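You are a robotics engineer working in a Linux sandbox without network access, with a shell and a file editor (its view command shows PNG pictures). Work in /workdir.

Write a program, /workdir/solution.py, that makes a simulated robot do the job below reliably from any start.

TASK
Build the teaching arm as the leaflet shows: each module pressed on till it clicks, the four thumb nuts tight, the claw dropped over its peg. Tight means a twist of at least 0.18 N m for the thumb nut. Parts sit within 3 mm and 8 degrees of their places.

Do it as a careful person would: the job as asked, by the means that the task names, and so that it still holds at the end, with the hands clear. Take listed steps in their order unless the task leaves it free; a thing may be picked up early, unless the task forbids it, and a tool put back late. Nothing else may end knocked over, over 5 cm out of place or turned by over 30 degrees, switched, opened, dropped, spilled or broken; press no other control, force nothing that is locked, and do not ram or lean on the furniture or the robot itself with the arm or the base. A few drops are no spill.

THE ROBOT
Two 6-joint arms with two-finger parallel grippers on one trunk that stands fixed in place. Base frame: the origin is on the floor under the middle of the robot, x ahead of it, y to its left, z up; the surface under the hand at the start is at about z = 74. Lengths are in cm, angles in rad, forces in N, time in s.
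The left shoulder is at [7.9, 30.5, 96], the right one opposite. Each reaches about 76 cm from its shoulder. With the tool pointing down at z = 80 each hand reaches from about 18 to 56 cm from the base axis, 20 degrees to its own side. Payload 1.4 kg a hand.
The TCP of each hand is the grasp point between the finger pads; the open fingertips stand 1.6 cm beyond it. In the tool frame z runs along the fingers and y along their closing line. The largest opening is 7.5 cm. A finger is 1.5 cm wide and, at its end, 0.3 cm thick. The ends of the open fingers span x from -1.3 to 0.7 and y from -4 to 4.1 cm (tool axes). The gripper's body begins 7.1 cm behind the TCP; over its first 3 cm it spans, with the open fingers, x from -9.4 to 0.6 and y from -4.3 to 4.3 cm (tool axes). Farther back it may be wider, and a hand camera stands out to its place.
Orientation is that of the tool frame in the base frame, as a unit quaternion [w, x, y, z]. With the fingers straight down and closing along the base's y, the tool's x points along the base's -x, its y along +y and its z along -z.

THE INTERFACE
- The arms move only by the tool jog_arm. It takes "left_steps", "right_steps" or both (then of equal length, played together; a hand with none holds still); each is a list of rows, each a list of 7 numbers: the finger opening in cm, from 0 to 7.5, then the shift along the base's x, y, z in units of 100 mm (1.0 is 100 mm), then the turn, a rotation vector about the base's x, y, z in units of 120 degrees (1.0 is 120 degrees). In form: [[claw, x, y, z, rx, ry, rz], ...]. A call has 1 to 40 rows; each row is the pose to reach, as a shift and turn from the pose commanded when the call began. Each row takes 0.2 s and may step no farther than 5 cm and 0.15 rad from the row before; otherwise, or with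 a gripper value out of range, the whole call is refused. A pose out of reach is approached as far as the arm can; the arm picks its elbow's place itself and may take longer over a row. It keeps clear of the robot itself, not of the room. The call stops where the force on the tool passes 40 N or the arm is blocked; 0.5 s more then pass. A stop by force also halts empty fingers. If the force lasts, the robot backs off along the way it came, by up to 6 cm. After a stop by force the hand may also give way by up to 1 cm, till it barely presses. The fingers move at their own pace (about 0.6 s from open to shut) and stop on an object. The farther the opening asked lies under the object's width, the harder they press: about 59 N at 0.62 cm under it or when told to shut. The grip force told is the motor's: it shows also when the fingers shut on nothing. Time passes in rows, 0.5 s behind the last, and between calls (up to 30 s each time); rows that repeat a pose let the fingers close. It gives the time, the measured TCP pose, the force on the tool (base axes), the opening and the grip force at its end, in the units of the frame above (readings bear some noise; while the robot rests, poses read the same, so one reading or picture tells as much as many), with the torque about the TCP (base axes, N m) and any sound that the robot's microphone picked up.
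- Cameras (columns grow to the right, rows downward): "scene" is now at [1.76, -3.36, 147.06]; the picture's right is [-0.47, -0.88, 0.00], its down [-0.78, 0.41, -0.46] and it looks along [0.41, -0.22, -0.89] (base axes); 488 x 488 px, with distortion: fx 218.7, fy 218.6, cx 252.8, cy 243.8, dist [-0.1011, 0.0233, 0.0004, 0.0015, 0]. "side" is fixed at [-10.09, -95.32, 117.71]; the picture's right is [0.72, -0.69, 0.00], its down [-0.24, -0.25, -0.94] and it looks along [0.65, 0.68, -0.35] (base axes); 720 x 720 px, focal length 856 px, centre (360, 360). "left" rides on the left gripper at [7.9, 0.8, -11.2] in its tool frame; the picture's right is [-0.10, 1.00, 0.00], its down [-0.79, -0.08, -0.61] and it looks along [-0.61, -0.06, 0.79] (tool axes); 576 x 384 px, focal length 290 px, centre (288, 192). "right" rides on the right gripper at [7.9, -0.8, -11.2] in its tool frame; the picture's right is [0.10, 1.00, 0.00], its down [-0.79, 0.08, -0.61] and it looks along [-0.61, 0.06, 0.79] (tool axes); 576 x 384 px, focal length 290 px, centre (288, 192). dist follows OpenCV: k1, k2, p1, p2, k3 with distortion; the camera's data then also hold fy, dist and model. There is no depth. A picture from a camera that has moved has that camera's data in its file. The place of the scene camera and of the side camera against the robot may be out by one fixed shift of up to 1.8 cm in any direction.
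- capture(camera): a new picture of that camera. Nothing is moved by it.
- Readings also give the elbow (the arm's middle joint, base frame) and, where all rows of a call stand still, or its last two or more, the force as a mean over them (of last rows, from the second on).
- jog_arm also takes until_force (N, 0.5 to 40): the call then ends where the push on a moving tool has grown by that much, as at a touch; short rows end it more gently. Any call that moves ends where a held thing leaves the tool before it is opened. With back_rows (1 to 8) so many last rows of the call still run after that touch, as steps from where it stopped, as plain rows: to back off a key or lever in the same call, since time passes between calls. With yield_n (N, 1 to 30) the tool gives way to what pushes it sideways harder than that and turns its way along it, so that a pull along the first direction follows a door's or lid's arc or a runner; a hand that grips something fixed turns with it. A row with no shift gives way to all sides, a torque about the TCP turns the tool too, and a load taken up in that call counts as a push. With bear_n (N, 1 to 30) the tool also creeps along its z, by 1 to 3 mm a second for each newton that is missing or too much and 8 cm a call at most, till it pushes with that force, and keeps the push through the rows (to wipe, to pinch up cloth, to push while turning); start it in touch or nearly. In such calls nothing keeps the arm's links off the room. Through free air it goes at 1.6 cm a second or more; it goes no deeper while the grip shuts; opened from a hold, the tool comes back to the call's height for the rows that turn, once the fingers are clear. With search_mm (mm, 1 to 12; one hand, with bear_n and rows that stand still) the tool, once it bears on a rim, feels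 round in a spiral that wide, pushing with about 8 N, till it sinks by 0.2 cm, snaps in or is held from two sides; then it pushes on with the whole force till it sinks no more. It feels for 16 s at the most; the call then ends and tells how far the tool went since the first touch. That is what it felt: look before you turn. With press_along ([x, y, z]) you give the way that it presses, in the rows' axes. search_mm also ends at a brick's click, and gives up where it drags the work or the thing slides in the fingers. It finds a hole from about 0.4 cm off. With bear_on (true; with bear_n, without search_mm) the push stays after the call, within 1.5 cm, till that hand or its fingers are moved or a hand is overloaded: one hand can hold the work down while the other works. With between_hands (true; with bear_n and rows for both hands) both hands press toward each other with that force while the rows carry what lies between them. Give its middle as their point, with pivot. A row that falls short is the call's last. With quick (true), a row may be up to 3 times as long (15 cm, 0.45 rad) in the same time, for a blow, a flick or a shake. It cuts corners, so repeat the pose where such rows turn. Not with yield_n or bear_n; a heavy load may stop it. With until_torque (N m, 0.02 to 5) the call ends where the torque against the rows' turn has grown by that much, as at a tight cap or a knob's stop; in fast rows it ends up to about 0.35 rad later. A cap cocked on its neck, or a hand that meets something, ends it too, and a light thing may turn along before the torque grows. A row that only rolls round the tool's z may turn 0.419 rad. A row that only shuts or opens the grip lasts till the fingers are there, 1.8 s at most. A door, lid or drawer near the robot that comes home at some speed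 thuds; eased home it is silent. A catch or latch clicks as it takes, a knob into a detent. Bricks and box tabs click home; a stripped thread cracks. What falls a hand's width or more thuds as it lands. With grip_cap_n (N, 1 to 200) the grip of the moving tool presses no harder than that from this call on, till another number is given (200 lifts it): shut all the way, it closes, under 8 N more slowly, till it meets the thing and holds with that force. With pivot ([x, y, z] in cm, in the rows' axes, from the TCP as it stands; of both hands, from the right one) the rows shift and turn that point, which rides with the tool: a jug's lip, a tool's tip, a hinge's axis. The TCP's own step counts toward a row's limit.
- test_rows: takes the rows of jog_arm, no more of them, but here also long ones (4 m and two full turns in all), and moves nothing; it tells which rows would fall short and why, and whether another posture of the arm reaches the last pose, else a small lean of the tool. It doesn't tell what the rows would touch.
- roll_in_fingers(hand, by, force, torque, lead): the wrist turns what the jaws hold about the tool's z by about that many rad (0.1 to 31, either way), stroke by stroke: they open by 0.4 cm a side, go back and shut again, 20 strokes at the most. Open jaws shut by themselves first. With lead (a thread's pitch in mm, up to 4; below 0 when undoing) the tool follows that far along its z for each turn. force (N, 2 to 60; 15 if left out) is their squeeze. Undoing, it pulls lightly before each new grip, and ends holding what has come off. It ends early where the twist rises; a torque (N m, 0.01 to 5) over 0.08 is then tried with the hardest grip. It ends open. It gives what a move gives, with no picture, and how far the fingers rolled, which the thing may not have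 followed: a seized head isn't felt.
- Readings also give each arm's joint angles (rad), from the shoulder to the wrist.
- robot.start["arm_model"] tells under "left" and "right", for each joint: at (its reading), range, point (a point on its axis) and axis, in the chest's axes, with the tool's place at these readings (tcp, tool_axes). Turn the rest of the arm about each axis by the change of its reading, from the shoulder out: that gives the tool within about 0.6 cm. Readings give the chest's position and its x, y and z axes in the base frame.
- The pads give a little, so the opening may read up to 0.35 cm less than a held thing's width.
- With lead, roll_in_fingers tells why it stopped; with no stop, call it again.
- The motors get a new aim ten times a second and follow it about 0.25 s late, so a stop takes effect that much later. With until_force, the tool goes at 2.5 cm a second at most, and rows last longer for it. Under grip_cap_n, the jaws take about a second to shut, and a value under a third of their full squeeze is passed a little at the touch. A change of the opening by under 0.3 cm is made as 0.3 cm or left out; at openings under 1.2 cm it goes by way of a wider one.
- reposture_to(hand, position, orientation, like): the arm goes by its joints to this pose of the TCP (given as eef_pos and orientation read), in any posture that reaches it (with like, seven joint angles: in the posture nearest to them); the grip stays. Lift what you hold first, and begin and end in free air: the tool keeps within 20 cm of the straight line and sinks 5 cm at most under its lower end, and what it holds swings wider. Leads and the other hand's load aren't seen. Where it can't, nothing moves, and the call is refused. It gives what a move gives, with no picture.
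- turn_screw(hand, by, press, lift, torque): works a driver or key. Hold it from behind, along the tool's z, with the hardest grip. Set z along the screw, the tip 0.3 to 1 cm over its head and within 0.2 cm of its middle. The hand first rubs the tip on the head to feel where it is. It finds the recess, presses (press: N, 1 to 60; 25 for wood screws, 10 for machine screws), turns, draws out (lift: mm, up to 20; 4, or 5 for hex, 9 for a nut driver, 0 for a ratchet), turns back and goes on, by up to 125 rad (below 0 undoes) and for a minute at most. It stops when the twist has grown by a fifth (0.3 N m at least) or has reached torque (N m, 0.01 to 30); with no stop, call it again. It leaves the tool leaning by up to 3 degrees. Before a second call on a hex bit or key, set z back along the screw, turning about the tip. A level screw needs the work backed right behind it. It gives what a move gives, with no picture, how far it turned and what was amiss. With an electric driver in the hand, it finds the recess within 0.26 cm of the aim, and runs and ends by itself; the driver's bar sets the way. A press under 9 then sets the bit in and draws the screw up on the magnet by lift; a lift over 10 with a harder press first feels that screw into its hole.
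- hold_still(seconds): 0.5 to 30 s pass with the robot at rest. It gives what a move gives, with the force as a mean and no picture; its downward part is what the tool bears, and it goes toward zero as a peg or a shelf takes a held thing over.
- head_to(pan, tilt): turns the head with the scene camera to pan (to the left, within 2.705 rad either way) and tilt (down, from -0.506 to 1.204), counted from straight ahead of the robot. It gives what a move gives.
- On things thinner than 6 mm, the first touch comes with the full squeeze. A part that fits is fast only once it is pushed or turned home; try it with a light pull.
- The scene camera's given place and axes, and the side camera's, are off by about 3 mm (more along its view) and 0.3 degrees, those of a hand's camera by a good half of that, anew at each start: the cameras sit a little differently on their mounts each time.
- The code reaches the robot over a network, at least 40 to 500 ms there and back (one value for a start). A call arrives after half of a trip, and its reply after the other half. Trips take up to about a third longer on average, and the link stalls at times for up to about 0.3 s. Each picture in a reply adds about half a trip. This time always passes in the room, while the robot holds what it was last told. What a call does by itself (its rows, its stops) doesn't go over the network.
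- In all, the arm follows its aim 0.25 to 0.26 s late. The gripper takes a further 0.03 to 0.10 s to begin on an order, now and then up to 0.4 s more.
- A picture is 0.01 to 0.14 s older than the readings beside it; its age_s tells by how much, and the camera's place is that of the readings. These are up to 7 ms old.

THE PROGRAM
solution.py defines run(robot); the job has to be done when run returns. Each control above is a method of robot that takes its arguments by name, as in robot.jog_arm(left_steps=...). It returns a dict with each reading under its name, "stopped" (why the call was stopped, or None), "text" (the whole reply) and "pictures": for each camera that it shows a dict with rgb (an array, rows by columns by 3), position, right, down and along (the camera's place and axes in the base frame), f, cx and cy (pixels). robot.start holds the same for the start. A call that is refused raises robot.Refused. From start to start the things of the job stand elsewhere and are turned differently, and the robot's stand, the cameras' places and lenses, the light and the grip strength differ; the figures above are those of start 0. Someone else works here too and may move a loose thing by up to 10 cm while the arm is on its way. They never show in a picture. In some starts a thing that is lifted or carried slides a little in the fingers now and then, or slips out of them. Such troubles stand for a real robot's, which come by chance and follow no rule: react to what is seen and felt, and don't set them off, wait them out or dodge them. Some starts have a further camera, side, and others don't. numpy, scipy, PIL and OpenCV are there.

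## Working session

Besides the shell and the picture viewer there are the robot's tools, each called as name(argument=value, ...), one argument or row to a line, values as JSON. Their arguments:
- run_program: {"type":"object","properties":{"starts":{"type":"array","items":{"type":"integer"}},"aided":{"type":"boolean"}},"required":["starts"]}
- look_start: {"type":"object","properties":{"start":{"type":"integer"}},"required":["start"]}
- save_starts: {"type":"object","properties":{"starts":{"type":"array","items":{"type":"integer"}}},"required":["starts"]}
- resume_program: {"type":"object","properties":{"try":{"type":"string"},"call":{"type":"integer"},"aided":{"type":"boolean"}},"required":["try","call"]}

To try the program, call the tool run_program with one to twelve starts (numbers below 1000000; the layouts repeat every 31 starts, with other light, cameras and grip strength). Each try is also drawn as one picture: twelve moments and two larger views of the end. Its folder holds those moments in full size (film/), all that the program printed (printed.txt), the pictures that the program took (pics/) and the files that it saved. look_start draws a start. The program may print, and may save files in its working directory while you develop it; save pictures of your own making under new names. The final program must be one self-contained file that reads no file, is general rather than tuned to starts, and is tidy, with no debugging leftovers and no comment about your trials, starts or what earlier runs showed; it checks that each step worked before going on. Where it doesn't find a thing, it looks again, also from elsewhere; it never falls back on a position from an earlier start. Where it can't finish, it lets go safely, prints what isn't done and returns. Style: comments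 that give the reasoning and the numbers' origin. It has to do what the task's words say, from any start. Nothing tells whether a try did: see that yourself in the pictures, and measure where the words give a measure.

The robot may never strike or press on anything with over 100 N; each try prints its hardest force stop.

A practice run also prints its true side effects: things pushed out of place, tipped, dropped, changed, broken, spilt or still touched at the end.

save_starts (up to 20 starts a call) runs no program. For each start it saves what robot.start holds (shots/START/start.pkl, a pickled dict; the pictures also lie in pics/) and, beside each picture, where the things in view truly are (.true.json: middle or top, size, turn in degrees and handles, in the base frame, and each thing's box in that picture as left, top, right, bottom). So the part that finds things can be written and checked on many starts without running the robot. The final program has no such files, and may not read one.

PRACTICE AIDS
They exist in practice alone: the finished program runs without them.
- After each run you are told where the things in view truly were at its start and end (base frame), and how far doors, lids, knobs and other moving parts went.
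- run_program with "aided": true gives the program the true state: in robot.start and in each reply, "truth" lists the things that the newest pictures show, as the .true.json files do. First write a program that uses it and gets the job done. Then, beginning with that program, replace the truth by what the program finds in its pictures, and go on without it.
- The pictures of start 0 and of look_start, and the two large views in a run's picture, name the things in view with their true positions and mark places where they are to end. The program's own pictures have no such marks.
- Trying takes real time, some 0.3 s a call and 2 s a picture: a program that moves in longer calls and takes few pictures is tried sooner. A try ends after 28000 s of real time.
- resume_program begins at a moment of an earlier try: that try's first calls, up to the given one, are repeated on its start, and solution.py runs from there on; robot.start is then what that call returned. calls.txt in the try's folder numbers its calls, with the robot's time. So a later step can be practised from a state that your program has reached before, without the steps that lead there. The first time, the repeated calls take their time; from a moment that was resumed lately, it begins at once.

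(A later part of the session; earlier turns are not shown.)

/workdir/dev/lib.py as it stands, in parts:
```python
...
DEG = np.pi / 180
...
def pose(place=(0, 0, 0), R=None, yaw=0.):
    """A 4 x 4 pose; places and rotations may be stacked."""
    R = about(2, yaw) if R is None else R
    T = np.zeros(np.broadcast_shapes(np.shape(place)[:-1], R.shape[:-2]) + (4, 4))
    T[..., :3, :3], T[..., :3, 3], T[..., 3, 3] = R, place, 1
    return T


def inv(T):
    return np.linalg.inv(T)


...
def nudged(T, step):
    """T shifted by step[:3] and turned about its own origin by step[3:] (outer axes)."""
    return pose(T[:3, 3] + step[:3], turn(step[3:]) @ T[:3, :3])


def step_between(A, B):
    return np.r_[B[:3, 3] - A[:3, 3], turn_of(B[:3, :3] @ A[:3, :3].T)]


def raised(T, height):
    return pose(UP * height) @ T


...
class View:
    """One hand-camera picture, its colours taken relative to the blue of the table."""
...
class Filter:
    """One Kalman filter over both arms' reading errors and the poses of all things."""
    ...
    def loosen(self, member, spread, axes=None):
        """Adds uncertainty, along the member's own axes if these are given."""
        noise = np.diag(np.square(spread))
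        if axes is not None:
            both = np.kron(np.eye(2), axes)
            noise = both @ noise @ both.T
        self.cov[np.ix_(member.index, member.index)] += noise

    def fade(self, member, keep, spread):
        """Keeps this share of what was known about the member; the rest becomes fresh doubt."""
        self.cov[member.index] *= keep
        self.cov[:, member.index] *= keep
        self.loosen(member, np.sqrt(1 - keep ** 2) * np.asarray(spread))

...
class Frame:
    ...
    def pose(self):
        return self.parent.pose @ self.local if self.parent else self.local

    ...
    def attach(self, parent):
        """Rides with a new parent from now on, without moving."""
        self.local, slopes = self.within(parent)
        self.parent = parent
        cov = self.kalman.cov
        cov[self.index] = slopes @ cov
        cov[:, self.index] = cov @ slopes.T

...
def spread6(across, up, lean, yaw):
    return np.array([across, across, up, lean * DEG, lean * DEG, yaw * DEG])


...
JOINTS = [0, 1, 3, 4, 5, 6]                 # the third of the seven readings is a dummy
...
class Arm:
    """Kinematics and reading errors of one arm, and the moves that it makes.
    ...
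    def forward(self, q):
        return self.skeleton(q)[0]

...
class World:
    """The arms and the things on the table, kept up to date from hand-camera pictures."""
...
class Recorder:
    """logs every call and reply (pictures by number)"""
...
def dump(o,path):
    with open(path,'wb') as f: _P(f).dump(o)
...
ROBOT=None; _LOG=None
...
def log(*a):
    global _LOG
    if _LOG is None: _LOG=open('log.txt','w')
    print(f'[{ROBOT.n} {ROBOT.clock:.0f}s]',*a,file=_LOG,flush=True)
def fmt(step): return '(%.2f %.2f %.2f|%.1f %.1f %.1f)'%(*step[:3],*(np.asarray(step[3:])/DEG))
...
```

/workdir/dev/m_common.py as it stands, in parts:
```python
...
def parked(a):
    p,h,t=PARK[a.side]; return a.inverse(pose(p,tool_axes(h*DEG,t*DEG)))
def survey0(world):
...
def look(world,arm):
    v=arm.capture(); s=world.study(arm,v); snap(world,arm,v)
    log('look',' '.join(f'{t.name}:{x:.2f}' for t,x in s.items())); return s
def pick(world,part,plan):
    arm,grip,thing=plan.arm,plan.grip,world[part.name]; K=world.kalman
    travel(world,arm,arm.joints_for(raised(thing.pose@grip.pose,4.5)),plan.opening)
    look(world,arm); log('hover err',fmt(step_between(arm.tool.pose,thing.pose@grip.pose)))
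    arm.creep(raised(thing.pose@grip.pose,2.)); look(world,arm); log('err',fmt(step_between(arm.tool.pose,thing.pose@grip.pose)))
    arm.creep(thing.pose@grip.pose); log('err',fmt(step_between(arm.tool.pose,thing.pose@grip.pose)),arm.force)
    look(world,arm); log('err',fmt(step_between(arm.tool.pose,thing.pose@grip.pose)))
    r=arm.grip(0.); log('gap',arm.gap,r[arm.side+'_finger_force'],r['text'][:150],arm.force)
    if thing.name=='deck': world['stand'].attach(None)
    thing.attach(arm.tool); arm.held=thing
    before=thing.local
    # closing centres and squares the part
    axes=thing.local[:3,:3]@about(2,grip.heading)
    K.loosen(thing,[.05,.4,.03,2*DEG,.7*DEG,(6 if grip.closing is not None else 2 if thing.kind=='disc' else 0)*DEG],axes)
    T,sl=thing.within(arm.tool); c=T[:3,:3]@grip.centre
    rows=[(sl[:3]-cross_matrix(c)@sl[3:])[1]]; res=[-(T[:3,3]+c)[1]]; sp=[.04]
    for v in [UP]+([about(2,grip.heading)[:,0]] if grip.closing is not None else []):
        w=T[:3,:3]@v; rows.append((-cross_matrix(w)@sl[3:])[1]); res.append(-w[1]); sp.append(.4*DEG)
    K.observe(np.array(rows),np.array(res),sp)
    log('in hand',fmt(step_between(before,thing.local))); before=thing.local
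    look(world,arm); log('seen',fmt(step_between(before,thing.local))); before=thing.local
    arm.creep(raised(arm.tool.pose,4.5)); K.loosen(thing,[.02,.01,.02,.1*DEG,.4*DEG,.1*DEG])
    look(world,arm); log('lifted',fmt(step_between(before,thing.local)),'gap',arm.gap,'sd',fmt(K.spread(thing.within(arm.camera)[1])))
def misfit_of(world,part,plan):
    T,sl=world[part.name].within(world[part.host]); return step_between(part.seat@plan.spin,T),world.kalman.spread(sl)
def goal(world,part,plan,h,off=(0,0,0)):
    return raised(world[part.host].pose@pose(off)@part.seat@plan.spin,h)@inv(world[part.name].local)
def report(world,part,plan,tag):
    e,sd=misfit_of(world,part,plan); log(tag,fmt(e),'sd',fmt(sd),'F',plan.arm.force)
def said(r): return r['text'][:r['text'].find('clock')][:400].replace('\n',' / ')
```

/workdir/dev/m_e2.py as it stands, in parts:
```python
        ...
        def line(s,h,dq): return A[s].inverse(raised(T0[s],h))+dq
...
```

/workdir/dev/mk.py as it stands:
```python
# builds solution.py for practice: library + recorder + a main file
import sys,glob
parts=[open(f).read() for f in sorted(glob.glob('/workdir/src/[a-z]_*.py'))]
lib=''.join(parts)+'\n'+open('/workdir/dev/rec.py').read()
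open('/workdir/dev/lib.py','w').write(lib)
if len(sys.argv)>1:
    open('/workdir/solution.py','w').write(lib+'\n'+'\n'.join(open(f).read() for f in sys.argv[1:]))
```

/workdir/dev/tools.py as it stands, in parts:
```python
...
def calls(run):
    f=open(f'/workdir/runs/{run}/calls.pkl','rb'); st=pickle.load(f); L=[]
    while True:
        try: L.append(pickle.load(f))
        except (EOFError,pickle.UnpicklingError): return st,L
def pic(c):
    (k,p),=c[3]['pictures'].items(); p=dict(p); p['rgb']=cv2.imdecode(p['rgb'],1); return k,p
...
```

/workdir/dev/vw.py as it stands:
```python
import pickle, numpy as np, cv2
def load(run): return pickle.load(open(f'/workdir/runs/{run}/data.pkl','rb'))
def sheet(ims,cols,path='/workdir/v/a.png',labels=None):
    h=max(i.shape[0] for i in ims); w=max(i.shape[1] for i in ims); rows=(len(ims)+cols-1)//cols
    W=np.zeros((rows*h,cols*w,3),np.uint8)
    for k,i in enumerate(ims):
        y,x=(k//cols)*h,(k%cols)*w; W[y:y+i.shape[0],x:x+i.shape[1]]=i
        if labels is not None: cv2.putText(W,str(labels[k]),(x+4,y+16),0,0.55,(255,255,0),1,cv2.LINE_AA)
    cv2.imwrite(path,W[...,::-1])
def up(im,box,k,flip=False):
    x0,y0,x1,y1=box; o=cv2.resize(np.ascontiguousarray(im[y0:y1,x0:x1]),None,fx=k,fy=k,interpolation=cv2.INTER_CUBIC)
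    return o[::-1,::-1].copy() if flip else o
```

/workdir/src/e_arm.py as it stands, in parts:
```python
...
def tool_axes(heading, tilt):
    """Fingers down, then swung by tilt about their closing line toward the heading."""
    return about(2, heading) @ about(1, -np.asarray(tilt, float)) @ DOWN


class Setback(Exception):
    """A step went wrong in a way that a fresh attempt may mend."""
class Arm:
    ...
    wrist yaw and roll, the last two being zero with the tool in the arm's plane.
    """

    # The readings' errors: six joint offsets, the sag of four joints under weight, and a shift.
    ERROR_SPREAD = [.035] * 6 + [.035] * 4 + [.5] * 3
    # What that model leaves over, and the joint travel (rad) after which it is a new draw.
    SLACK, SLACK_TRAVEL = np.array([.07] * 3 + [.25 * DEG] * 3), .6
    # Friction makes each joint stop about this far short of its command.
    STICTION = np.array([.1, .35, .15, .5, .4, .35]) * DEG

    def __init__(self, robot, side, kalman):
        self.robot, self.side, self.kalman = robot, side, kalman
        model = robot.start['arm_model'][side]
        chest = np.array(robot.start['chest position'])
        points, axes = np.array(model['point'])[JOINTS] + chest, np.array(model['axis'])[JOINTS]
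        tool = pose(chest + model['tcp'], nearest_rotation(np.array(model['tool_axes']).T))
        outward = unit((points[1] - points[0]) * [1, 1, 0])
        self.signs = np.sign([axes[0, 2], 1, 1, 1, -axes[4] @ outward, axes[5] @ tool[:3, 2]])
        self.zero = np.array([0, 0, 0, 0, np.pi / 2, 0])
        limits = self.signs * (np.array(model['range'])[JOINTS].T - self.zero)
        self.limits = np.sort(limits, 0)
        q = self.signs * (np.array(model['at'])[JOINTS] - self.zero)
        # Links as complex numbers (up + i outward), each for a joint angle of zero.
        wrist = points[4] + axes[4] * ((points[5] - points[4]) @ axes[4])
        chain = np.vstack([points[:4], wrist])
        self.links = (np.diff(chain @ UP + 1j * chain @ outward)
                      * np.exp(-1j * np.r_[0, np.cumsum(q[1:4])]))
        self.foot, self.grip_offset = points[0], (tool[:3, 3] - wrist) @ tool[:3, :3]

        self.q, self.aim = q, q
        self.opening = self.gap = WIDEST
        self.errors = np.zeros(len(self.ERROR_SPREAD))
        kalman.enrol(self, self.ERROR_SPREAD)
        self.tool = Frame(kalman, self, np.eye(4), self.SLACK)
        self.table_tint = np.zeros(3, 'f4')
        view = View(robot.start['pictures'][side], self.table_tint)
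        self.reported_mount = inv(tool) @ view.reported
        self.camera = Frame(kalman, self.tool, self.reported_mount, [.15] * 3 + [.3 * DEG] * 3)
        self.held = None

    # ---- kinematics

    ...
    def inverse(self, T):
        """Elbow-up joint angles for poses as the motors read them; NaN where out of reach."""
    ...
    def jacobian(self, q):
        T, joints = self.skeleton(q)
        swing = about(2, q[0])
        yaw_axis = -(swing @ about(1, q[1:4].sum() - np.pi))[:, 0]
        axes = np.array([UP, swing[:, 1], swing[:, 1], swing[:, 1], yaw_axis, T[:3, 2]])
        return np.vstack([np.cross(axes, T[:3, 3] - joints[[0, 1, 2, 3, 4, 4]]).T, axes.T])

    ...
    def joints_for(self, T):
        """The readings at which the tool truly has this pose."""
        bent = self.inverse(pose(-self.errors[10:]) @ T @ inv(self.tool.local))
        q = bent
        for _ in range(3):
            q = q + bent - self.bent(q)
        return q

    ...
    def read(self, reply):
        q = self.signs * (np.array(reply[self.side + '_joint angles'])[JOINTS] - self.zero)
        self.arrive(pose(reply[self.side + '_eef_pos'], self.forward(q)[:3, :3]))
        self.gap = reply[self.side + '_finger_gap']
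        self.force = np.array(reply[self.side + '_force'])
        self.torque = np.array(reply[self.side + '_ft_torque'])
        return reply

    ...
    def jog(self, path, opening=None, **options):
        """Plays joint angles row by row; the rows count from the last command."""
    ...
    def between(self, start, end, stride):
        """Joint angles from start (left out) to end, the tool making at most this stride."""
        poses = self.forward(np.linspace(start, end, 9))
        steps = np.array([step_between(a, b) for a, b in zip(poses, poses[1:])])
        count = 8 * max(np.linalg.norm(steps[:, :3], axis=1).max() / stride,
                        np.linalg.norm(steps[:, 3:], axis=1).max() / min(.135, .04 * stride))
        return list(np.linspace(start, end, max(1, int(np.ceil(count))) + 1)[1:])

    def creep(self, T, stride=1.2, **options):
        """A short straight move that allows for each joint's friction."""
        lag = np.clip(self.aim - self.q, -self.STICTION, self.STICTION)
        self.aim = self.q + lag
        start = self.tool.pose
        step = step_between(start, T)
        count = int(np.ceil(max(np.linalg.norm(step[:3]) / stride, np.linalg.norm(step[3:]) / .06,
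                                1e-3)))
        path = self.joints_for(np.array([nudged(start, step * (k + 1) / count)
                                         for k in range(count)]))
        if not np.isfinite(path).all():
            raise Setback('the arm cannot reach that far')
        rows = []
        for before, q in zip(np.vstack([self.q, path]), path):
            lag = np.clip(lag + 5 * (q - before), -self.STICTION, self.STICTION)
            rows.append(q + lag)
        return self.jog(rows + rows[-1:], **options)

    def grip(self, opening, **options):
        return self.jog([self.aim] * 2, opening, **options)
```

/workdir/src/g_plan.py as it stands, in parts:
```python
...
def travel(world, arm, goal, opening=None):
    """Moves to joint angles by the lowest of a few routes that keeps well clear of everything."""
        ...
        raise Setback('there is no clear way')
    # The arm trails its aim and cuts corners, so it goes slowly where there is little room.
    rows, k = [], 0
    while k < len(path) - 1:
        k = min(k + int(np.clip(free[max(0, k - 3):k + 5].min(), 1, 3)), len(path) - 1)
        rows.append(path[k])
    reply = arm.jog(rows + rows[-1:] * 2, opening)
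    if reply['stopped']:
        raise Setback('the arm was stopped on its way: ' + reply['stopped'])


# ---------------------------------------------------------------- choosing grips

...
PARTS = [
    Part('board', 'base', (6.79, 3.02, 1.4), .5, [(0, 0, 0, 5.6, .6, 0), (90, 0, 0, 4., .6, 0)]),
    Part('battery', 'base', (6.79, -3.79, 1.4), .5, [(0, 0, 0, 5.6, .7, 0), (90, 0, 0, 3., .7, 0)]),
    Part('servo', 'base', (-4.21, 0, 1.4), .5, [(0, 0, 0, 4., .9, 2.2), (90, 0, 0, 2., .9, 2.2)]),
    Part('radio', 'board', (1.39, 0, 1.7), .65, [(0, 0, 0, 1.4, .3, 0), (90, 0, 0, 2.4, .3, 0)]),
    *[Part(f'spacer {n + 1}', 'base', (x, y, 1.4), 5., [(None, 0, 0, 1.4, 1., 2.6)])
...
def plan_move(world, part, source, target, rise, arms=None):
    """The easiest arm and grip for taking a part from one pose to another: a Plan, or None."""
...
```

```bash
cd /workdir/dev; cat > an3.py <<'EOF'
from tools import *
from scipy.spatial.transform import Rotation as Ro
st,L=calls('010_start3')
class R: start=st
K=Filter(); A={s:Arm(R,s,K) for s in('left','right')}
E=[]
for c,n in zip(L,L[1:]):
    if c[1]=='jog_arm' and n[1]=='capture':
        s,p=pic(n); a=A[s]; r=c[3]
        q=a.signs*(np.array(r[s+'_joint angles'])[JOINTS]-a.zero); Tq=a.forward(q)
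        o=r[s+'_orientation']; Te=pose(r[s+'_eef_pos'],Ro.from_quat([*o[1:],o[0]]).as_matrix())
        Tc=View(p,0).reported@inv(a.reported_mount)
        E.append(np.r_[step_between(Tq,Te),step_between(Tq,Tc),step_between(Te,Tc)])
E=np.array(E).reshape(-1,3,6)*np.array([10]*3+[1/DEG]*3)
for k,n in enumerate(('joints->eef','joints->cam','eef->cam')): print(n,E[:,k].mean(0),E[:,k].std(0))
print(L[40][3]['right_joint angles'],L[40][3]['right_eef_pos'],L[40][3]['right_orientation'],{k:v for k,v in pic(L[41])[1].items() if k!='rgb'})
st,L=calls('011_start3')
for c in L[19:31]: print(c[0],np.array(c[3]['left_joint angles'])/DEG,c[3]['left_eef_pos'],c[3]['left_orientation'])
EOF
python an3.py
```

```text
joints->eef [ 0.22  0.21  0.12  0.01 -0.    0.  ] [0.28 0.33 0.36 0.05 0.06 0.06]
joints->cam [ 0.05  0.21 -0.34  0.02 -0.01 -0.01] [0.37 0.37 0.4  0.04 0.08 0.08]
eef->cam [-0.17 -0.01 -0.47  0.01 -0.   -0.01] [0.34 0.23 0.28 0.05 0.08 0.07]
[0.342, 1.061, 0.0, 0.951, 0.939, 1.651, 0.372] [53.29, -12.93, 79.33] [0.103, 0.018, 0.995, -0.004] {'position': array([ 43.25, -13.23,  88.77]), 'right': array([-0.06,  1.  , -0.02]), 'down': array([0.65, 0.06, 0.76]), 'along': array([ 0.76,  0.03, -0.65]), 'f': 289.8, 'cx': 288.0, 'cy': 192.0, 'age_s': 0.019}
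20 [-35.58  36.1    0.    87.72  44.98  92.99  15.93] [40.17, 54.05, 84.25] [0.092, -0.435, 0.895, 0.042]
21 [-35.52  36.5    0.    87.89  44.12  92.99  16.1 ] [40.37, 54.05, 83.92] [0.094, -0.435, 0.894, 0.043]
22 [-35.52  36.73   0.    88.41  43.49  92.99  16.1 ] [40.3, 54.09, 83.55] [0.094, -0.435, 0.895, 0.043]
23 [-35.29  36.33   0.    87.72  45.38  93.11  15.58] [40.08, 53.8, 84.15] [0.086, -0.43, 0.898, 0.041]
24 [-35.29  36.61   0.    88.01  44.52  93.11  15.7 ] [40.23, 53.87, 83.79] [0.089, -0.431, 0.897, 0.043]
25 [-35.29  36.73   0.    88.52  43.89  93.11  15.7 ] [40.18, 53.84, 83.51] [0.089, -0.432, 0.897, 0.043]
26 [-35.29  36.33   0.    87.2   45.09  93.11  15.93] [40.42, 54.01, 84.31] [0.093, -0.433, 0.896, 0.043]
27 [-35.41  36.73   0.    87.49  44.4   93.11  15.99] [40.46, 54.11, 83.97] [0.094, -0.433, 0.895, 0.043]
28 [-35.41  36.78   0.    87.72  43.89  93.11  15.99] [40.53, 54.13, 83.77] [0.095, -0.433, 0.895, 0.043]
29 [-35.41  36.21   0.    87.38  44.98  92.99  15.99] [40.39, 53.99, 84.27] [0.094, -0.434, 0.895, 0.042]
30 [-35.29  36.38   0.    87.78  44.29  92.99  16.1 ] [40.42, 53.97, 83.96] [0.094, -0.434, 0.895, 0.042]
31 [-35.29  36.73   0.    88.29  43.72  92.99  16.1 ] [40.36, 53.95, 83.59] [0.093, -0.434, 0.895, 0.042]
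```

```bash
cd /workdir/dev
python - <<'EOF'
p='/workdir/src/e_arm.py'; s=open(p).read()
old=s[s.index("    def creep(self"):s.index("    def grip(")]
new='''    def line(self, poses):
        path = self.joints_for(np.array(poses))
        if not np.isfinite(path).all():
            raise Setback('the arm cannot reach that far')
        return path

    def resync(self):
        """In free air the command lies within the friction of the reading, whatever went before."""
        self.aim = self.q + np.clip(self.aim - self.q, -1.5 * self.STICTION, 1.5 * self.STICTION)

    def creep(self, T, stride=1.2, **options):
        """A short straight move that allows for each joint's friction."""
        start = self.tool.pose
        step = step_between(start, T)
        count = int(max(np.linalg.norm(step[:3]) / stride, np.linalg.norm(step[3:]) / .06)) + 1
        path = self.line([nudged(start, step * (k + 1) / count) for k in range(count)])
        rows, lag = [], np.clip(self.aim - self.q, -self.STICTION, self.STICTION)
        for before, q in zip(np.vstack([self.q, path]), path):
            lag = np.clip(lag + 5 * (q - before), -self.STICTION, self.STICTION)
            rows.append(q + lag)
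        return self.jog(rows + rows[-1:], **options)

    def approach(self, T, fresh=False):
        """Comes down to T with every joint turning one way only, so that its lag repeats."""
        heights = np.array([1.5, 1.5, 1.1, .75, .45, .25, .1, 0, 0])
        path = self.line([raised(T, h) for h in heights])
        wind_up = np.outer(np.maximum(heights - .25, 0) / 1.25, self.WIND_UP)
        if fresh:
            self.resync()
            self.lag = self.STICTION * np.sign(path[-1] - path[0] - 10 * self.WIND_UP)
            self.lags = []
        lead_in = self.between(self.aim, path[0] + wind_up[0], 1.2)[:-1]
        self.jog(lead_in + list(path + wind_up + self.lag))
        self.lags.append(self.aim - self.q)
        self.lag = np.mean(self.lags[-3:], 0)

    def go_on(self, T, stride):
        """Carries an approach on, down to T."""
        end = self.line([T])[0] + self.lag
        count = int(np.linalg.norm(T[:3, 3] - self.tool.pose[:3, 3]) / stride) + 1
        return self.jog([*np.linspace(self.aim, end, count + 1)[1:], end])

'''
s=s.replace(old,new)
s=s.replace("    STICTION = np.array([.1, .35, .15, .5, .4, .35]) * DEG\n","""    STICTION = np.array([.1, .25, .2, .6, .42, .42]) * DEG
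    # Joints that a descent leaves still are first wound this far back; at the tool it cancels.
    WIND_UP = np.array([.4, 0, 0, 0, -1., 1.]) * DEG
""")
s=s.replace("        self.held = None\n","        self.held = None\n        self.lag, self.lags = np.zeros(6), []\n")
open(p,'w').write(s)
p='/workdir/src/g_plan.py'; s=open(p).read()
s=s.replace("""reply['stopped'])

""","""reply['stopped'])
    arm.resync()

""")
open(p,'w').write(s)
p='m_common.py'; s=open(p).read()
old=s[s.index("    look(world,arm); log('hover err'"):s.index("    if thing.name=='deck'")]
new='''    look(world,arm); log('hover err',fmt(step_between(arm.tool.pose,thing.pose@grip.pose)))
    arm.approach(raised(thing.pose@grip.pose,2.5),True); look(world,arm); log('err',fmt(step_between(arm.tool.pose,thing.pose@grip.pose)))
    arm.go_on(thing.pose@grip.pose,.7); log('err',fmt(step_between(arm.tool.pose,thing.pose@grip.pose)),arm.force)
    r=arm.grip(0.); log('gap',arm.gap,r[arm.side+'_finger_force'],said(r),arm.force)
'''
s=s.replace(old,new)
s=s[:s.index('def said')]+'''def said(r): return ' / '.join(l for l in r['text'].split('\\n') if not l.startswith(('clock','left_','right_','chest','head pan','left joints','right joints')))[:300]
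'''
open(p,'w').write(s)
EOF
cat > m_e1.py <<'EOF'
def place(world,part,plan):
    arm,thing=plan.arm,world[part.name]; K=world.kalman; host=world[part.host]
    G=lambda h: goal(world,part,plan,h)
    travel(world,arm,arm.joints_for(G(part.depth+3.)))
    look(world,arm); report(world,part,plan,'hover')
    arm.approach(G(part.depth+.35),True); look(world,arm); report(world,part,plan,'first')
    for k in range(14):
        e=misfit_of(world,part,plan)[0]
        if max(abs(e[:2]))+abs(e[5])*thing.shape.radius*.5*(plan.grip.closing is not None)>.05+.005*k:
            arm.approach(G(part.depth+.25)); report(world,part,plan,' again'); continue
        f0=arm.force
        r=arm.go_on(G(part.depth-.25),.1); report(world,part,plan,' in'); log(said(r))
        K.loosen(arm.tool,[.07,.07,.1,.2*DEG,.2*DEG,.2*DEG]);K.loosen(thing,[.01,.01,.01,.1*DEG,.5*DEG,.1*DEG]); look(world,arm); report(world,part,plan,' in seen')
        if misfit_of(world,part,plan)[0][2]<part.depth-.12: break
        log('BLOCKED',k); K.fade(arm.tool,0,arm.SLACK); arm.tool.local=np.eye(4)
        arm.approach(G(part.depth+.25)); look(world,arm); report(world,part,plan,' again seen')
    else: log('FAILED'); raise SystemExit
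    log('ENTERED',k)
    arm.tool.local=np.eye(4); K.fade(arm.tool,0,arm.SLACK)
    rest=G(0.05); click=thing.kind not in('spacer','deck','claw','nut')
    r=arm.go_on(rest,.4); report(world,part,plan,'down'); log(said(r)); base=arm.aim.copy(); down=arm.line([raised(rest,-1)])[0]-arm.line([rest])[0]
    if click:
        for d in (.25,.45,.65,.85,1.05,1.25):
            r=arm.jog([base+d*down]*2); report(world,part,plan,'press %.2f'%d); log(said(r),r[arm.side+'_mean force'])
            if 'click' in r['text'] or arm.force[2]>30 or r['stopped']: break
        r=arm.jog([base-.1*down]*2); report(world,part,plan,'eased')
    K.loosen(arm.tool,[.1,.1,.1,.3*DEG,.3*DEG,.3*DEG]);K.loosen(thing,[.05,.02,.05,.5*DEG,2*DEG,.5*DEG]); look(world,arm); report(world,part,plan,'pressed seen')
    r=arm.grip(plan.release); log(said(r))
    thing.attach(host); arm.held=None; K.loosen(thing,spread6(.05,.1,1,1)); K.fade(arm.tool,0,arm.SLACK); arm.tool.local=np.eye(4)
    arm.creep(raised(arm.tool.pose,3.)); look(world,arm); report(world,part,plan,'released')
def do(world,parts):
    last=None
    for part in parts:
        plan=plan_move(world,part,world[part.name].pose,world[part.host].pose@part.seat,part.depth+3.)
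        log('=====',part.name,plan.arm.side,plan.grip.heading/DEG,plan.grip.tilt/DEG,plan.opening,plan.release)
        for a in world.arms:
            if a is not plan.arm and abs(a.q-parked(a)).max()>.1: travel(world,a,parked(a))
        pick(world,part,plan); dump((world,part,plan),f'h{ROBOT.n}.pkl'); place(world,part,plan); dump(world,f'w{ROBOT.n}.pkl')
def run(robot):
    global ROBOT; robot=ROBOT=Recorder(robot); world=World(robot); survey0(world); dump(world,f'w{robot.n}.pkl')
    do(world,PARTS[:9]+PARTS[13:])
EOF
python mk.py m_common.py m_e1.py; python - <<'EOF'
import sys; sys.path.insert(0,'/workdir/dev')
from tools import *
st,L=calls('010_start3'); print({k:(sum(c[1]==k for c in L),round(sum(c[4] for c in L if c[1]==k))) for k in('jog_arm','capture')})
class R: start=st
a=Arm(R,'right',Filter()); q=a.inverse(pose((50,-20,80),tool_axes(0,.3))); print(a.jacobian(q)@a.WIND_UP)
EOF
```

```text
{'jog_arm': (83, 351), 'capture': (71, 83)}
[-0.13  0.67 -0.    0.02  0.   -0.  ]
```

```bash
cd /workdir/dev; sed -i 's/WIND_UP = np.array(\[.4, 0, 0, 0, -1., 1.\])/WIND_UP = np.array([.4, 0, 0, 0, 1., 1.])/' ../src/e_arm.py; python mk.py m_common.py m_e1.py
```

```text
(no output)
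```

run_program(
  starts=[3,5,7,14],
  aided=true,
)

```text
start 3: the program crashed; ended at 79 s after 46 calls; force stops 0; side effects: ta board is still touched; picture: runs/012_start3/film.png
truly, at the start (base frame, cm): arm base middle [51.2, -6.2, 77.2], turned -93.0 degrees; battery pack middle [40.8, -25.5, 74.9], turned -50.0 degrees; spacer middle [50.9, 37.5, 76.7], turned -84.0 degrees; spacer middle [51.4, 32.6, 76.7], turned -84.0 degrees; spacer middle [51.9, 27.6, 76.7], turned -84.0 degrees; spacer middle [52.4, 22.6, 76.7], turned -84.0 degrees; deck plate middle [61.2, 15.5, 75.7], turned -91.0 degrees; claw middle [70.0, -38.2, 75.1], turned -61.0 degrees; control board middle [36.3, -35.5, 75.2], turned -69.0 degrees; radio module middle [42.8, -38.2, 75.0], turned -94.0 degrees; base servo middle [48.3, 10.0, 76.6], turned -111.0 degrees; thumb nut middle [45.3, 37.0, 75.4], turned -84.0 degrees; thumb nut middle [45.8, 32.0, 75.4], turned -84.0 degrees; thumb nut middle [46.3, 27.0, 75.4], turned -84.0 degrees; thumb nut middle [46.8, 22.1, 75.4], turned -84.0 degrees; turret disc middle [54.2, -26.0, 75.1], turned -77.0 degrees
truly, at the end (base frame, cm): arm base middle [51.2, -6.2, 77.2], turned -93.0 degrees; battery pack middle [40.8, -25.5, 74.9], turned -50.0 degrees; spacer middle [50.9, 37.5, 76.7], turned -84.0 degrees; spacer middle [51.4, 32.6, 76.7], turned -84.0 degrees; spacer middle [51.9, 27.6, 76.7], turned -84.0 degrees; spacer middle [52.4, 22.6, 76.7], turned -84.0 degrees; deck plate middle [61.2, 15.5, 75.7], turned -91.0 degrees; claw middle [70.0, -38.2, 75.1], turned -61.0 degrees; control board middle [53.9, -13.1, 76.7], turned -93.0 degrees; radio module middle [42.8, -38.2, 75.0], turned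 -94.0 degrees; base servo middle [48.3, 10.0, 76.6], turned -111.0 degrees; thumb nut middle [45.3, 37.0, 75.4], turned -84.0 degrees; thumb nut middle [45.8, 32.0, 75.4], turned -84.0 degrees; thumb nut middle [46.3, 27.0, 75.4], turned -84.0 degrees; thumb nut middle [46.8, 22.1, 75.4], turned -84.0 degrees; turret disc middle [54.2, -26.0, 75.1], turned -77.0 degrees
Traceback (most recent call last):
  File "solution.py", line 1469, in run
    do(world,PARTS[:9]+PARTS[13:])
    ~~^^^^^^^^^^^^^^^^^^^^^^^^^^^^
  File "solution.py", line 1466, in do
    pick(world,part,plan); dump((world,part,plan),f'h{ROBOT.n}.pkl'); place(world,part,plan); dump(world,f'w{ROBOT.n}.pkl')
                                                                      ~~~~~^^^^^^^^^^^^^^^^^
  File "solution.py", line 1452, in place
    r=arm.jog([base+d*down]*2); report(world,part,plan,'press %.2f'%d); log(said(r),r[arm.side+'_mean force'])
                                                                                    ~^^^^^^^^^^^^^^^^^^^^^^^^
KeyError: 'right_mean force'

start 5: the program crashed; ended at 93 s after 57 calls; force stops 0; side effects: ta board is still touched; picture: runs/012_start5/film.png
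truly, at the start (base frame, cm): arm base middle [54.3, -6.5, 77.2], turned -89.0 degrees; battery pack middle [37.7, -21.3, 74.9], turned -112.0 degrees; spacer middle [50.7, 35.0, 76.7], turned -116.0 degrees; spacer middle [48.6, 30.5, 76.7], turned -116.0 degrees; spacer middle [46.4, 25.9, 76.7], turned -116.0 degrees; spacer middle [44.2, 21.4, 76.7], turned -116.0 degrees; deck plate middle [61.1, 13.4, 75.7], turned -93.0 degrees; claw middle [60.6, -37.6, 75.1], turned -90.0 degrees; control board middle [44.3, -25.8, 75.2], turned -77.0 degrees; radio module middle [34.0, -39.0, 75.0], turned -122.0 degrees; base servo middle [39.7, 12.0, 76.6], turned -47.0 degrees; thumb nut middle [45.7, 37.4, 75.4], turned -116.0 degrees; thumb nut middle [43.5, 32.9, 75.4], turned -116.0 degrees; thumb nut middle [41.3, 28.4, 75.4], turned -116.0 degrees; thumb nut middle [39.2, 23.9, 75.4], turned -116.0 degrees; turret disc middle [54.7, -25.3, 75.1], turned -95.0 degrees
truly, at the end (base frame, cm): arm base middle [54.3, -6.5, 77.2], turned -89.0 degrees; battery pack middle [37.7, -21.3, 74.9], turned -112.0 degrees; spacer middle [50.7, 35.0, 76.7], turned -116.0 degrees; spacer middle [48.6, 30.5, 76.7], turned -116.0 degrees; spacer middle [46.4, 25.9, 76.7], turned -116.0 degrees; spacer middle [44.2, 21.4, 76.7], turned -116.0 degrees; deck plate middle [61.1, 13.4, 75.7], turned -93.0 degrees; claw middle [60.6, -37.6, 75.1], turned -90.0 degrees; control board middle [57.4, -13.3, 76.7], turned -89.0 degrees; radio module middle [34.0, -39.0, 75.0], turned -122.0 degrees; base servo middle [39.7, 12.0, 76.6], turned -47.0 degrees; thumb nut middle [45.7, 37.4, 75.4], turned -116.0 degrees; thumb nut middle [43.5, 32.9, 75.4], turned -116.0 degrees;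 thumb nut middle [41.3, 28.4, 75.4], turned -116.0 degrees; thumb nut middle [39.2, 23.9, 75.4], turned -116.0 degrees; turret disc middle [54.7, -25.3, 75.1], turned -95.0 degrees
Traceback (most recent call last):
  File "solution.py", line 1469, in run
    do(world,PARTS[:9]+PARTS[13:])
    ~~^^^^^^^^^^^^^^^^^^^^^^^^^^^^
  File "solution.py", line 1466, in do
    pick(world,part,plan); dump((world,part,plan),f'h{ROBOT.n}.pkl'); place(world,part,plan); dump(world,f'w{ROBOT.n}.pkl')
                                                                      ~~~~~^^^^^^^^^^^^^^^^^
  File "solution.py", line 1452, in place
    r=arm.jog([base+d*down]*2); report(world,part,plan,'press %.2f'%d); log(said(r),r[arm.side+'_mean force'])
                                                                                    ~^^^^^^^^^^^^^^^^^^^^^^^^
KeyError: 'right_mean force'

start 7: the program crashed; ended at 74 s after 46 calls; force stops 0; side effects: ta board is still touched; picture: runs/012_start7/film.png
truly, at the start (base frame, cm): arm base middle [48.5, -6.5, 77.2], turned -98.0 degrees; battery pack middle [41.5, -25.1, 74.9], turned -75.0 degrees; spacer middle [51.4, 33.4, 76.7], turned -90.0 degrees; spacer middle [51.3, 28.4, 76.7], turned -90.0 degrees; spacer middle [51.3, 23.4, 76.7], turned -90.0 degrees; spacer middle [51.3, 18.4, 76.7], turned -90.0 degrees; deck plate middle [60.7, 15.4, 75.7], turned -91.0 degrees; claw middle [74.5, -35.5, 75.1], turned -101.0 degrees; control board middle [46.4, -33.5, 75.2], turned -89.0 degrees; radio module middle [52.3, -40.0, 75.0], turned -103.0 degrees; base servo middle [47.9, 10.5, 76.6], turned -101.0 degrees; thumb nut middle [45.8, 33.5, 75.4], turned -90.0 degrees; thumb nut middle [45.7, 28.5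, 75.4], turned -90.0 degrees; thumb nut middle [45.7, 23.5, 75.4], turned -90.0 degrees; thumb nut middle [45.7, 18.5, 75.4], turned -90.0 degrees; turret disc middle [55.5, -23.5, 75.1], turned -74.0 degrees
truly, at the end (base frame, cm): arm base middle [48.5, -6.5, 77.2], turned -98.0 degrees; battery pack middle [41.5, -25.1, 74.9], turned -75.0 degrees; spacer middle [51.4, 33.4, 76.7], turned -90.0 degrees; spacer middle [51.3, 28.4, 76.7], turned -90.0 degrees; spacer middle [51.3, 23.4, 76.7], turned -90.0 degrees; spacer middle [51.3, 18.4, 76.7], turned -90.0 degrees; deck plate middle [60.7, 15.4, 75.7], turned -91.0 degrees; claw middle [74.5, -35.5, 75.1], turned -101.0 degrees; control board middle [50.5, -13.7, 76.7], turned -98.0 degrees; radio module middle [52.3, -40.0, 75.0], turned -103.0 degrees; base servo middle [47.9, 10.5, 76.6], turned -101.0 degrees; thumb nut middle [45.8, 33.5, 75.4], turned -90.0 degrees; thumb nut middle [45.7, 28.5, 75.4], turned -90.0 degrees; thumb nut middle [45.7, 23.5, 75.4], turned -90.0 degrees; thumb nut middle [45.7, 18.5, 75.4], turned -90.0 degrees; turret disc middle [55.5, -23.5, 75.1], turned -74.0 degrees
Traceback (most recent call last):
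  File "solution.py", line 1469, in run
    do(world,PARTS[:9]+PARTS[13:])
    ~~^^^^^^^^^^^^^^^^^^^^^^^^^^^^
  File "solution.py", line 1466, in do
    pick(world,part,plan); dump((world,part,plan),f'h{ROBOT.n}.pkl'); place(world,part,plan); dump(world,f'w{ROBOT.n}.pkl')
                                                                      ~~~~~^^^^^^^^^^^^^^^^^
  File "solution.py", line 1452, in place
    r=arm.jog([base+d*down]*2); report(world,part,plan,'press %.2f'%d); log(said(r),r[arm.side+'_mean force'])
                                                                                    ~^^^^^^^^^^^^^^^^^^^^^^^^
KeyError: 'right_mean force'

start 14: the program crashed; ended at 83 s after 52 calls; force stops 0; side effects: ta board is still touched; picture: runs/012_start14/film.png
truly, at the start (base frame, cm): arm base middle [50.3, 4.4, 77.2], turned -84.0 degrees; battery pack middle [40.2, -18.0, 74.9], turned -83.0 degrees; spacer middle [44.0, 46.3, 76.7], turned -84.0 degrees; spacer middle [44.5, 41.3, 76.7], turned -84.0 degrees; spacer middle [45.0, 36.3, 76.7], turned -84.0 degrees; spacer middle [45.5, 31.3, 76.7], turned -84.0 degrees; deck plate middle [57.9, 26.0, 75.7], turned -73.0 degrees; claw middle [72.1, -28.1, 75.1], turned -73.0 degrees; control board middle [48.4, -21.3, 75.2], turned -95.0 degrees; radio module middle [54.7, -21.3, 75.0], turned -86.0 degrees; base servo middle [37.8, 13.1, 76.6], turned -90.0 degrees; thumb nut middle [38.4, 45.7, 75.4], turned -84.0 degrees; thumb nut middle [38.9, 40.7, 75.4], turned -84.0 degrees; thumb nut middle [39.4, 35.7, 75.4], turned -84.0 degrees; thumb nut middle [40.0, 30.8, 75.4], turned -84.0 degrees; turret disc middle [50.3, -12.7, 75.1], turned -50.0 degrees
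truly, at the end (base frame, cm): arm base middle [50.3, 4.4, 77.2], turned -84.0 degrees; battery pack middle [40.2, -18.0, 74.9], turned -83.0 degrees; spacer middle [44.0, 46.3, 76.7], turned -84.0 degrees; spacer middle [44.5, 41.3, 76.7], turned -84.0 degrees; spacer middle [45.0, 36.3, 76.7], turned -84.0 degrees; spacer middle [45.5, 31.3, 76.7], turned -84.0 degrees; deck plate middle [57.9, 26.0, 75.7], turned -73.0 degrees; claw middle [72.1, -28.1, 75.1], turned -73.0 degrees; control board middle [54.0, -2.0, 76.7], turned -83.0 degrees; radio module middle [54.7, -21.3, 75.0], turned -86.0 degrees; base servo middle [37.8, 13.1, 76.6], turned -90.0 degrees; thumb nut middle [38.4, 45.7, 75.4], turned -84.0 degrees; thumb nut middle [38.9, 40.7, 75.4], turned -84.0 degrees; thumb nut middle [39.4, 35.7, 75.4], turned -84.0 degrees; thumb nut middle [40.0, 30.8, 75.4], turned -84.0 degrees; turret disc middle [50.3, -12.7, 75.1], turned -50.0 degrees
Traceback (most recent call last):
  File "solution.py", line 1469, in run
    do(world,PARTS[:9]+PARTS[13:])
    ~~^^^^^^^^^^^^^^^^^^^^^^^^^^^^
  File "solution.py", line 1466, in do
    pick(world,part,plan); dump((world,part,plan),f'h{ROBOT.n}.pkl'); place(world,part,plan); dump(world,f'w{ROBOT.n}.pkl')
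                                                                      ~~~~~^^^^^^^^^^^^^^^^^
  File "solution.py", line 1452, in place
    r=arm.jog([base+d*down]*2); report(world,part,plan,'press %.2f'%d); log(said(r),r[arm.side+'_mean force'])
                                                                                    ~^^^^^^^^^^^^^^^^^^^^^^^^
KeyError: 'right_mean force'
```

```bash
cd /workdir/dev; sed -i "s/log(said(r),r\[arm.side+'_mean force'\])/log(said(r))/" m_e1.py
cat >> rec.py <<'EOF'
def guarded(fn):
    def run(robot):
        global ROBOT; ROBOT=Recorder(robot); t=time.time()
        try: fn(ROBOT)
        except BaseException as e:
            log(traceback.format_exc()); print('EXC',repr(e)[:100])
        log('real',round(time.time()-t),'cpu',round(time.process_time()))
    return run
EOF
python - <<'EOF'
s=open('m_e1.py').read()
s=s.replace("def run(robot):\n    global ROBOT; robot=ROBOT=Recorder(robot); world","@guarded\ndef run(robot):\n    world")
open('m_e1.py','w').write(s)
EOF
python mk.py m_common.py m_e1.py; for s in 3 5 14; do grep -v look ../runs/012_start$s/log.txt | tail -n +7 | cut -c1-130; done
```

```text
[33 59s] in hand (-0.00 0.11 0.00|-0.0 0.0 -0.3)
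[34 59s] seen (-0.04 0.01 -0.02|-0.2 0.1 0.0)
[36 61s] lifted (0.00 0.00 0.01|-0.2 0.0 -0.0) gap 5.48 sd (0.01 0.01 0.04|0.4 0.3 0.2)
[38 64s] hover (-0.53 0.18 3.99|0.9 0.5 1.3) sd (0.02 0.03 0.03|0.3 0.3 0.3) F [-9.1 -3.6 -0.1]
[40 68s] first (0.05 0.22 0.78|0.0 -0.1 -0.1) sd (0.02 0.03 0.03|0.3 0.3 0.2) F [-0.4 -0.5  1.4]
[41 71s]  again (-0.03 -0.12 0.59|-0.0 -0.0 0.0) sd (0.04 0.04 0.04|0.3 0.3 0.3) F [0.7 1.2 1.6]
[42 74s]  again (0.02 -0.01 0.75|0.0 -0.1 -0.0) sd (0.04 0.04 0.05|0.3 0.3 0.3) F [-4.9 -1.3  1. ]
[43 76s]  in (-0.06 -0.04 0.33|-0.0 -0.0 0.0) sd (0.04 0.05 0.05|0.3 0.3 0.3) F [-0.5  0.1  1.4]
[43 76s] 
[44 76s]  in seen (-0.03 -0.03 0.30|-0.0 -0.0 0.0) sd (0.02 0.03 0.03|0.4 0.2 0.2) F [-0.5  0.1  1.4]
[44 76s] ENTERED 2
[45 78s] down (-0.02 -0.03 0.14|-0.0 0.2 -0.1) sd (0.08 0.09 0.09|0.4 0.4 0.3) F [4.  2.1 5.1]
[45 78s] 
[46 79s] press 0.25 (-0.03 -0.03 0.08|-0.1 0.1 0.1) sd (0.08 0.09 0.09|0.4 0.4 0.3) F [-8.8 -3.3  4.9]
[33 56s] in hand (-0.00 0.11 0.00|-0.4 0.0 -0.2)
[34 56s] seen (-0.02 0.01 -0.05|-0.2 0.2 0.0)
[36 58s] lifted (0.01 0.00 0.01|-0.1 0.1 -0.0) gap 5.48 sd (0.01 0.01 0.04|0.3 0.3 0.2)
[38 61s] hover (-0.07 0.33 4.43|1.1 0.6 0.9) sd (0.02 0.03 0.03|0.3 0.3 0.3) F [-7.9 -3.1 -0.5]
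[40 64s] first (0.09 -0.33 0.54|-0.8 0.0 0.2) sd (0.02 0.03 0.03|0.3 0.2 0.2) F [-1.  -0.1  3.4]
[41 67s]  again (-0.12 0.33 0.80|0.5 -0.0 0.1) sd (0.03 0.04 0.04|0.3 0.3 0.3) F [-2.  -1.   1.9]
[42 69s]  again (0.10 -0.01 0.54|-0.1 -0.3 -0.3) sd (0.04 0.04 0.04|0.3 0.3 0.3) F [3.7 1.6 0.6]
[43 72s]  again (0.03 -0.01 0.63|-0.1 -0.1 -0.1) sd (0.04 0.05 0.04|0.3 0.3 0.3) F [-0.9 -1.1  1. ]
[44 74s]  in (-0.04 0.01 0.46|0.1 0.0 -0.1) sd (0.04 0.05 0.05|0.3 0.3 0.3) F [4.5 1.9 6.6]
[44 74s] 
[45 74s]  in seen (0.01 0.09 0.54|0.1 -0.0 -0.1) sd (0.02 0.03 0.03|0.4 0.2 0.2) F [4.5 1.9 6.6]
[45 74s] BLOCKED 3
[47 77s]  again seen (0.05 -0.03 0.69|-0.1 -0.3 -0.0) sd (0.02 0.03 0.03|0.3 0.2 0.2) F [ 4.3  2.5 -0.1]
[48 79s]  in (0.02 0.01 0.46|0.0 -0.2 0.0) sd (0.03 0.03 0.03|0.3 0.2 0.2) F [5.4 2.3 4.7]
[48 79s] 
[49 79s]  in seen (0.02 0.07 0.55|0.2 -0.2 0.0) sd (0.02 0.03 0.03|0.4 0.2 0.2) F [5.4 2.3 4.7]
[49 79s] BLOCKED 4
[51 82s]  again seen (-0.06 0.14 0.92|0.4 -0.1 0.0) sd (0.02 0.03 0.02|0.3 0.2 0.2) F [-4.7 -1.7  1.3]
[52 85s]  again (-0.07 0.12 1.02|0.3 0.0 -0.1) sd (0.02 0.03 0.03|0.3 0.2 0.2) F [-1.2  0.5  1.8]
[53 88s]  again (-0.05 -0.03 0.82|-0.1 -0.1 -0.0) sd (0.03 0.03 0.03|0.3 0.2 0.2) F [-0.8 -0.1  0.3]
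[54 90s]  in (0.01 -0.05 0.37|-0.3 0.2 0.1) sd (0.04 0.04 0.04|0.3 0.2 0.2) F [-0.8 -0.5  0.7]
[54 90s] 
[55 90s]  in seen (-0.03 -0.03 0.38|-0.4 0.1 0.1) sd (0.02 0.03 0.02|0.4 0.2 0.2) F [-0.8 -0.5  0.7]
[55 90s] ENTERED 7
[56 92s] down (0.03 -0.08 0.12|-0.4 0.2 0.0) sd (0.08 0.08 0.08|0.4 0.3 0.3) F [5.  2.2 4.8]
[56 92s] 
[57 93s] press 0.25 (-0.03 -0.11 0.04|-0.4 0.2 0.1) sd (0.08 0.08 0.08|0.4 0.3 0.3) F [-0.9  0.9  7.2]
[33 54s] in hand (-0.00 0.09 0.00|-0.2 0.0 -0.1)
[34 54s] seen (-0.05 0.01 -0.03|-0.1 -0.0 0.2)
[36 56s] lifted (-0.01 0.00 -0.00|0.0 0.0 0.0) gap 5.48 sd (0.01 0.01 0.04|0.3 0.3 0.2)
[38 60s] hover (-0.27 0.20 4.10|0.7 0.4 1.0) sd (0.02 0.03 0.03|0.3 0.3 0.3) F [-5.9 -3.9 -0.5]
[40 62s] first (-0.05 -0.23 0.56|-0.6 -0.0 0.1) sd (0.02 0.03 0.03|0.3 0.2 0.2) F [1.  1.9 1.5]
[41 65s]  again (0.09 -0.02 0.80|0.0 -0.1 -0.2) sd (0.03 0.04 0.03|0.3 0.2 0.2) F [-4.6 -2.8  0.7]
[42 68s]  again (0.04 0.07 0.72|0.2 -0.0 -0.0) sd (0.03 0.04 0.04|0.3 0.2 0.3) F [1.3 1.9 1.5]
[43 70s]  again (-0.02 0.08 0.87|-0.0 -0.1 -0.0) sd (0.04 0.05 0.05|0.3 0.3 0.3) F [-2.2 -1.   1.7]
[44 73s]  again (-0.00 0.04 0.76|0.1 0.2 -0.1) sd (0.05 0.05 0.05|0.3 0.3 0.3) F [-8.6 -5.9  0.5]
[45 75s]  in (-0.02 0.06 0.49|0.1 0.2 0.0) sd (0.05 0.06 0.05|0.3 0.3 0.3) F [3.5 2.3 7.6]
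[45 75s] 
[46 75s]  in seen (-0.05 0.06 0.54|0.2 0.1 0.1) sd (0.02 0.03 0.03|0.4 0.2 0.2) F [3.5 2.3 7.6]
[46 75s] BLOCKED 4
[48 78s]  again seen (-0.02 0.01 0.74|-0.1 -0.3 0.2) sd (0.02 0.03 0.02|0.3 0.2 0.2) F [-4.9 -2.6 -0.1]
[49 80s]  in (0.02 -0.11 0.20|-0.2 -0.2 0.2) sd (0.03 0.04 0.04|0.3 0.2 0.2) F [4.4 4.2 4.9]
[49 80s] 
[50 80s]  in seen (0.00 -0.07 0.17|-0.1 -0.1 0.3) sd (0.02 0.03 0.02|0.4 0.2 0.2) F [4.4 4.2 4.9]
[50 80s] ENTERED 5
[51 82s] down (0.01 -0.10 0.14|-0.1 0.1 0.2) sd (0.08 0.08 0.09|0.4 0.3 0.3) F [-8.7 -5.7  3.7]
[51 82s] 
[52 83s] press 0.25 (0.01 -0.10 0.06|-0.3 -0.0 0.2) sd (0.08 0.08 0.09|0.4 0.3 0.3) F [-9.4 -5.6  6.7]
```

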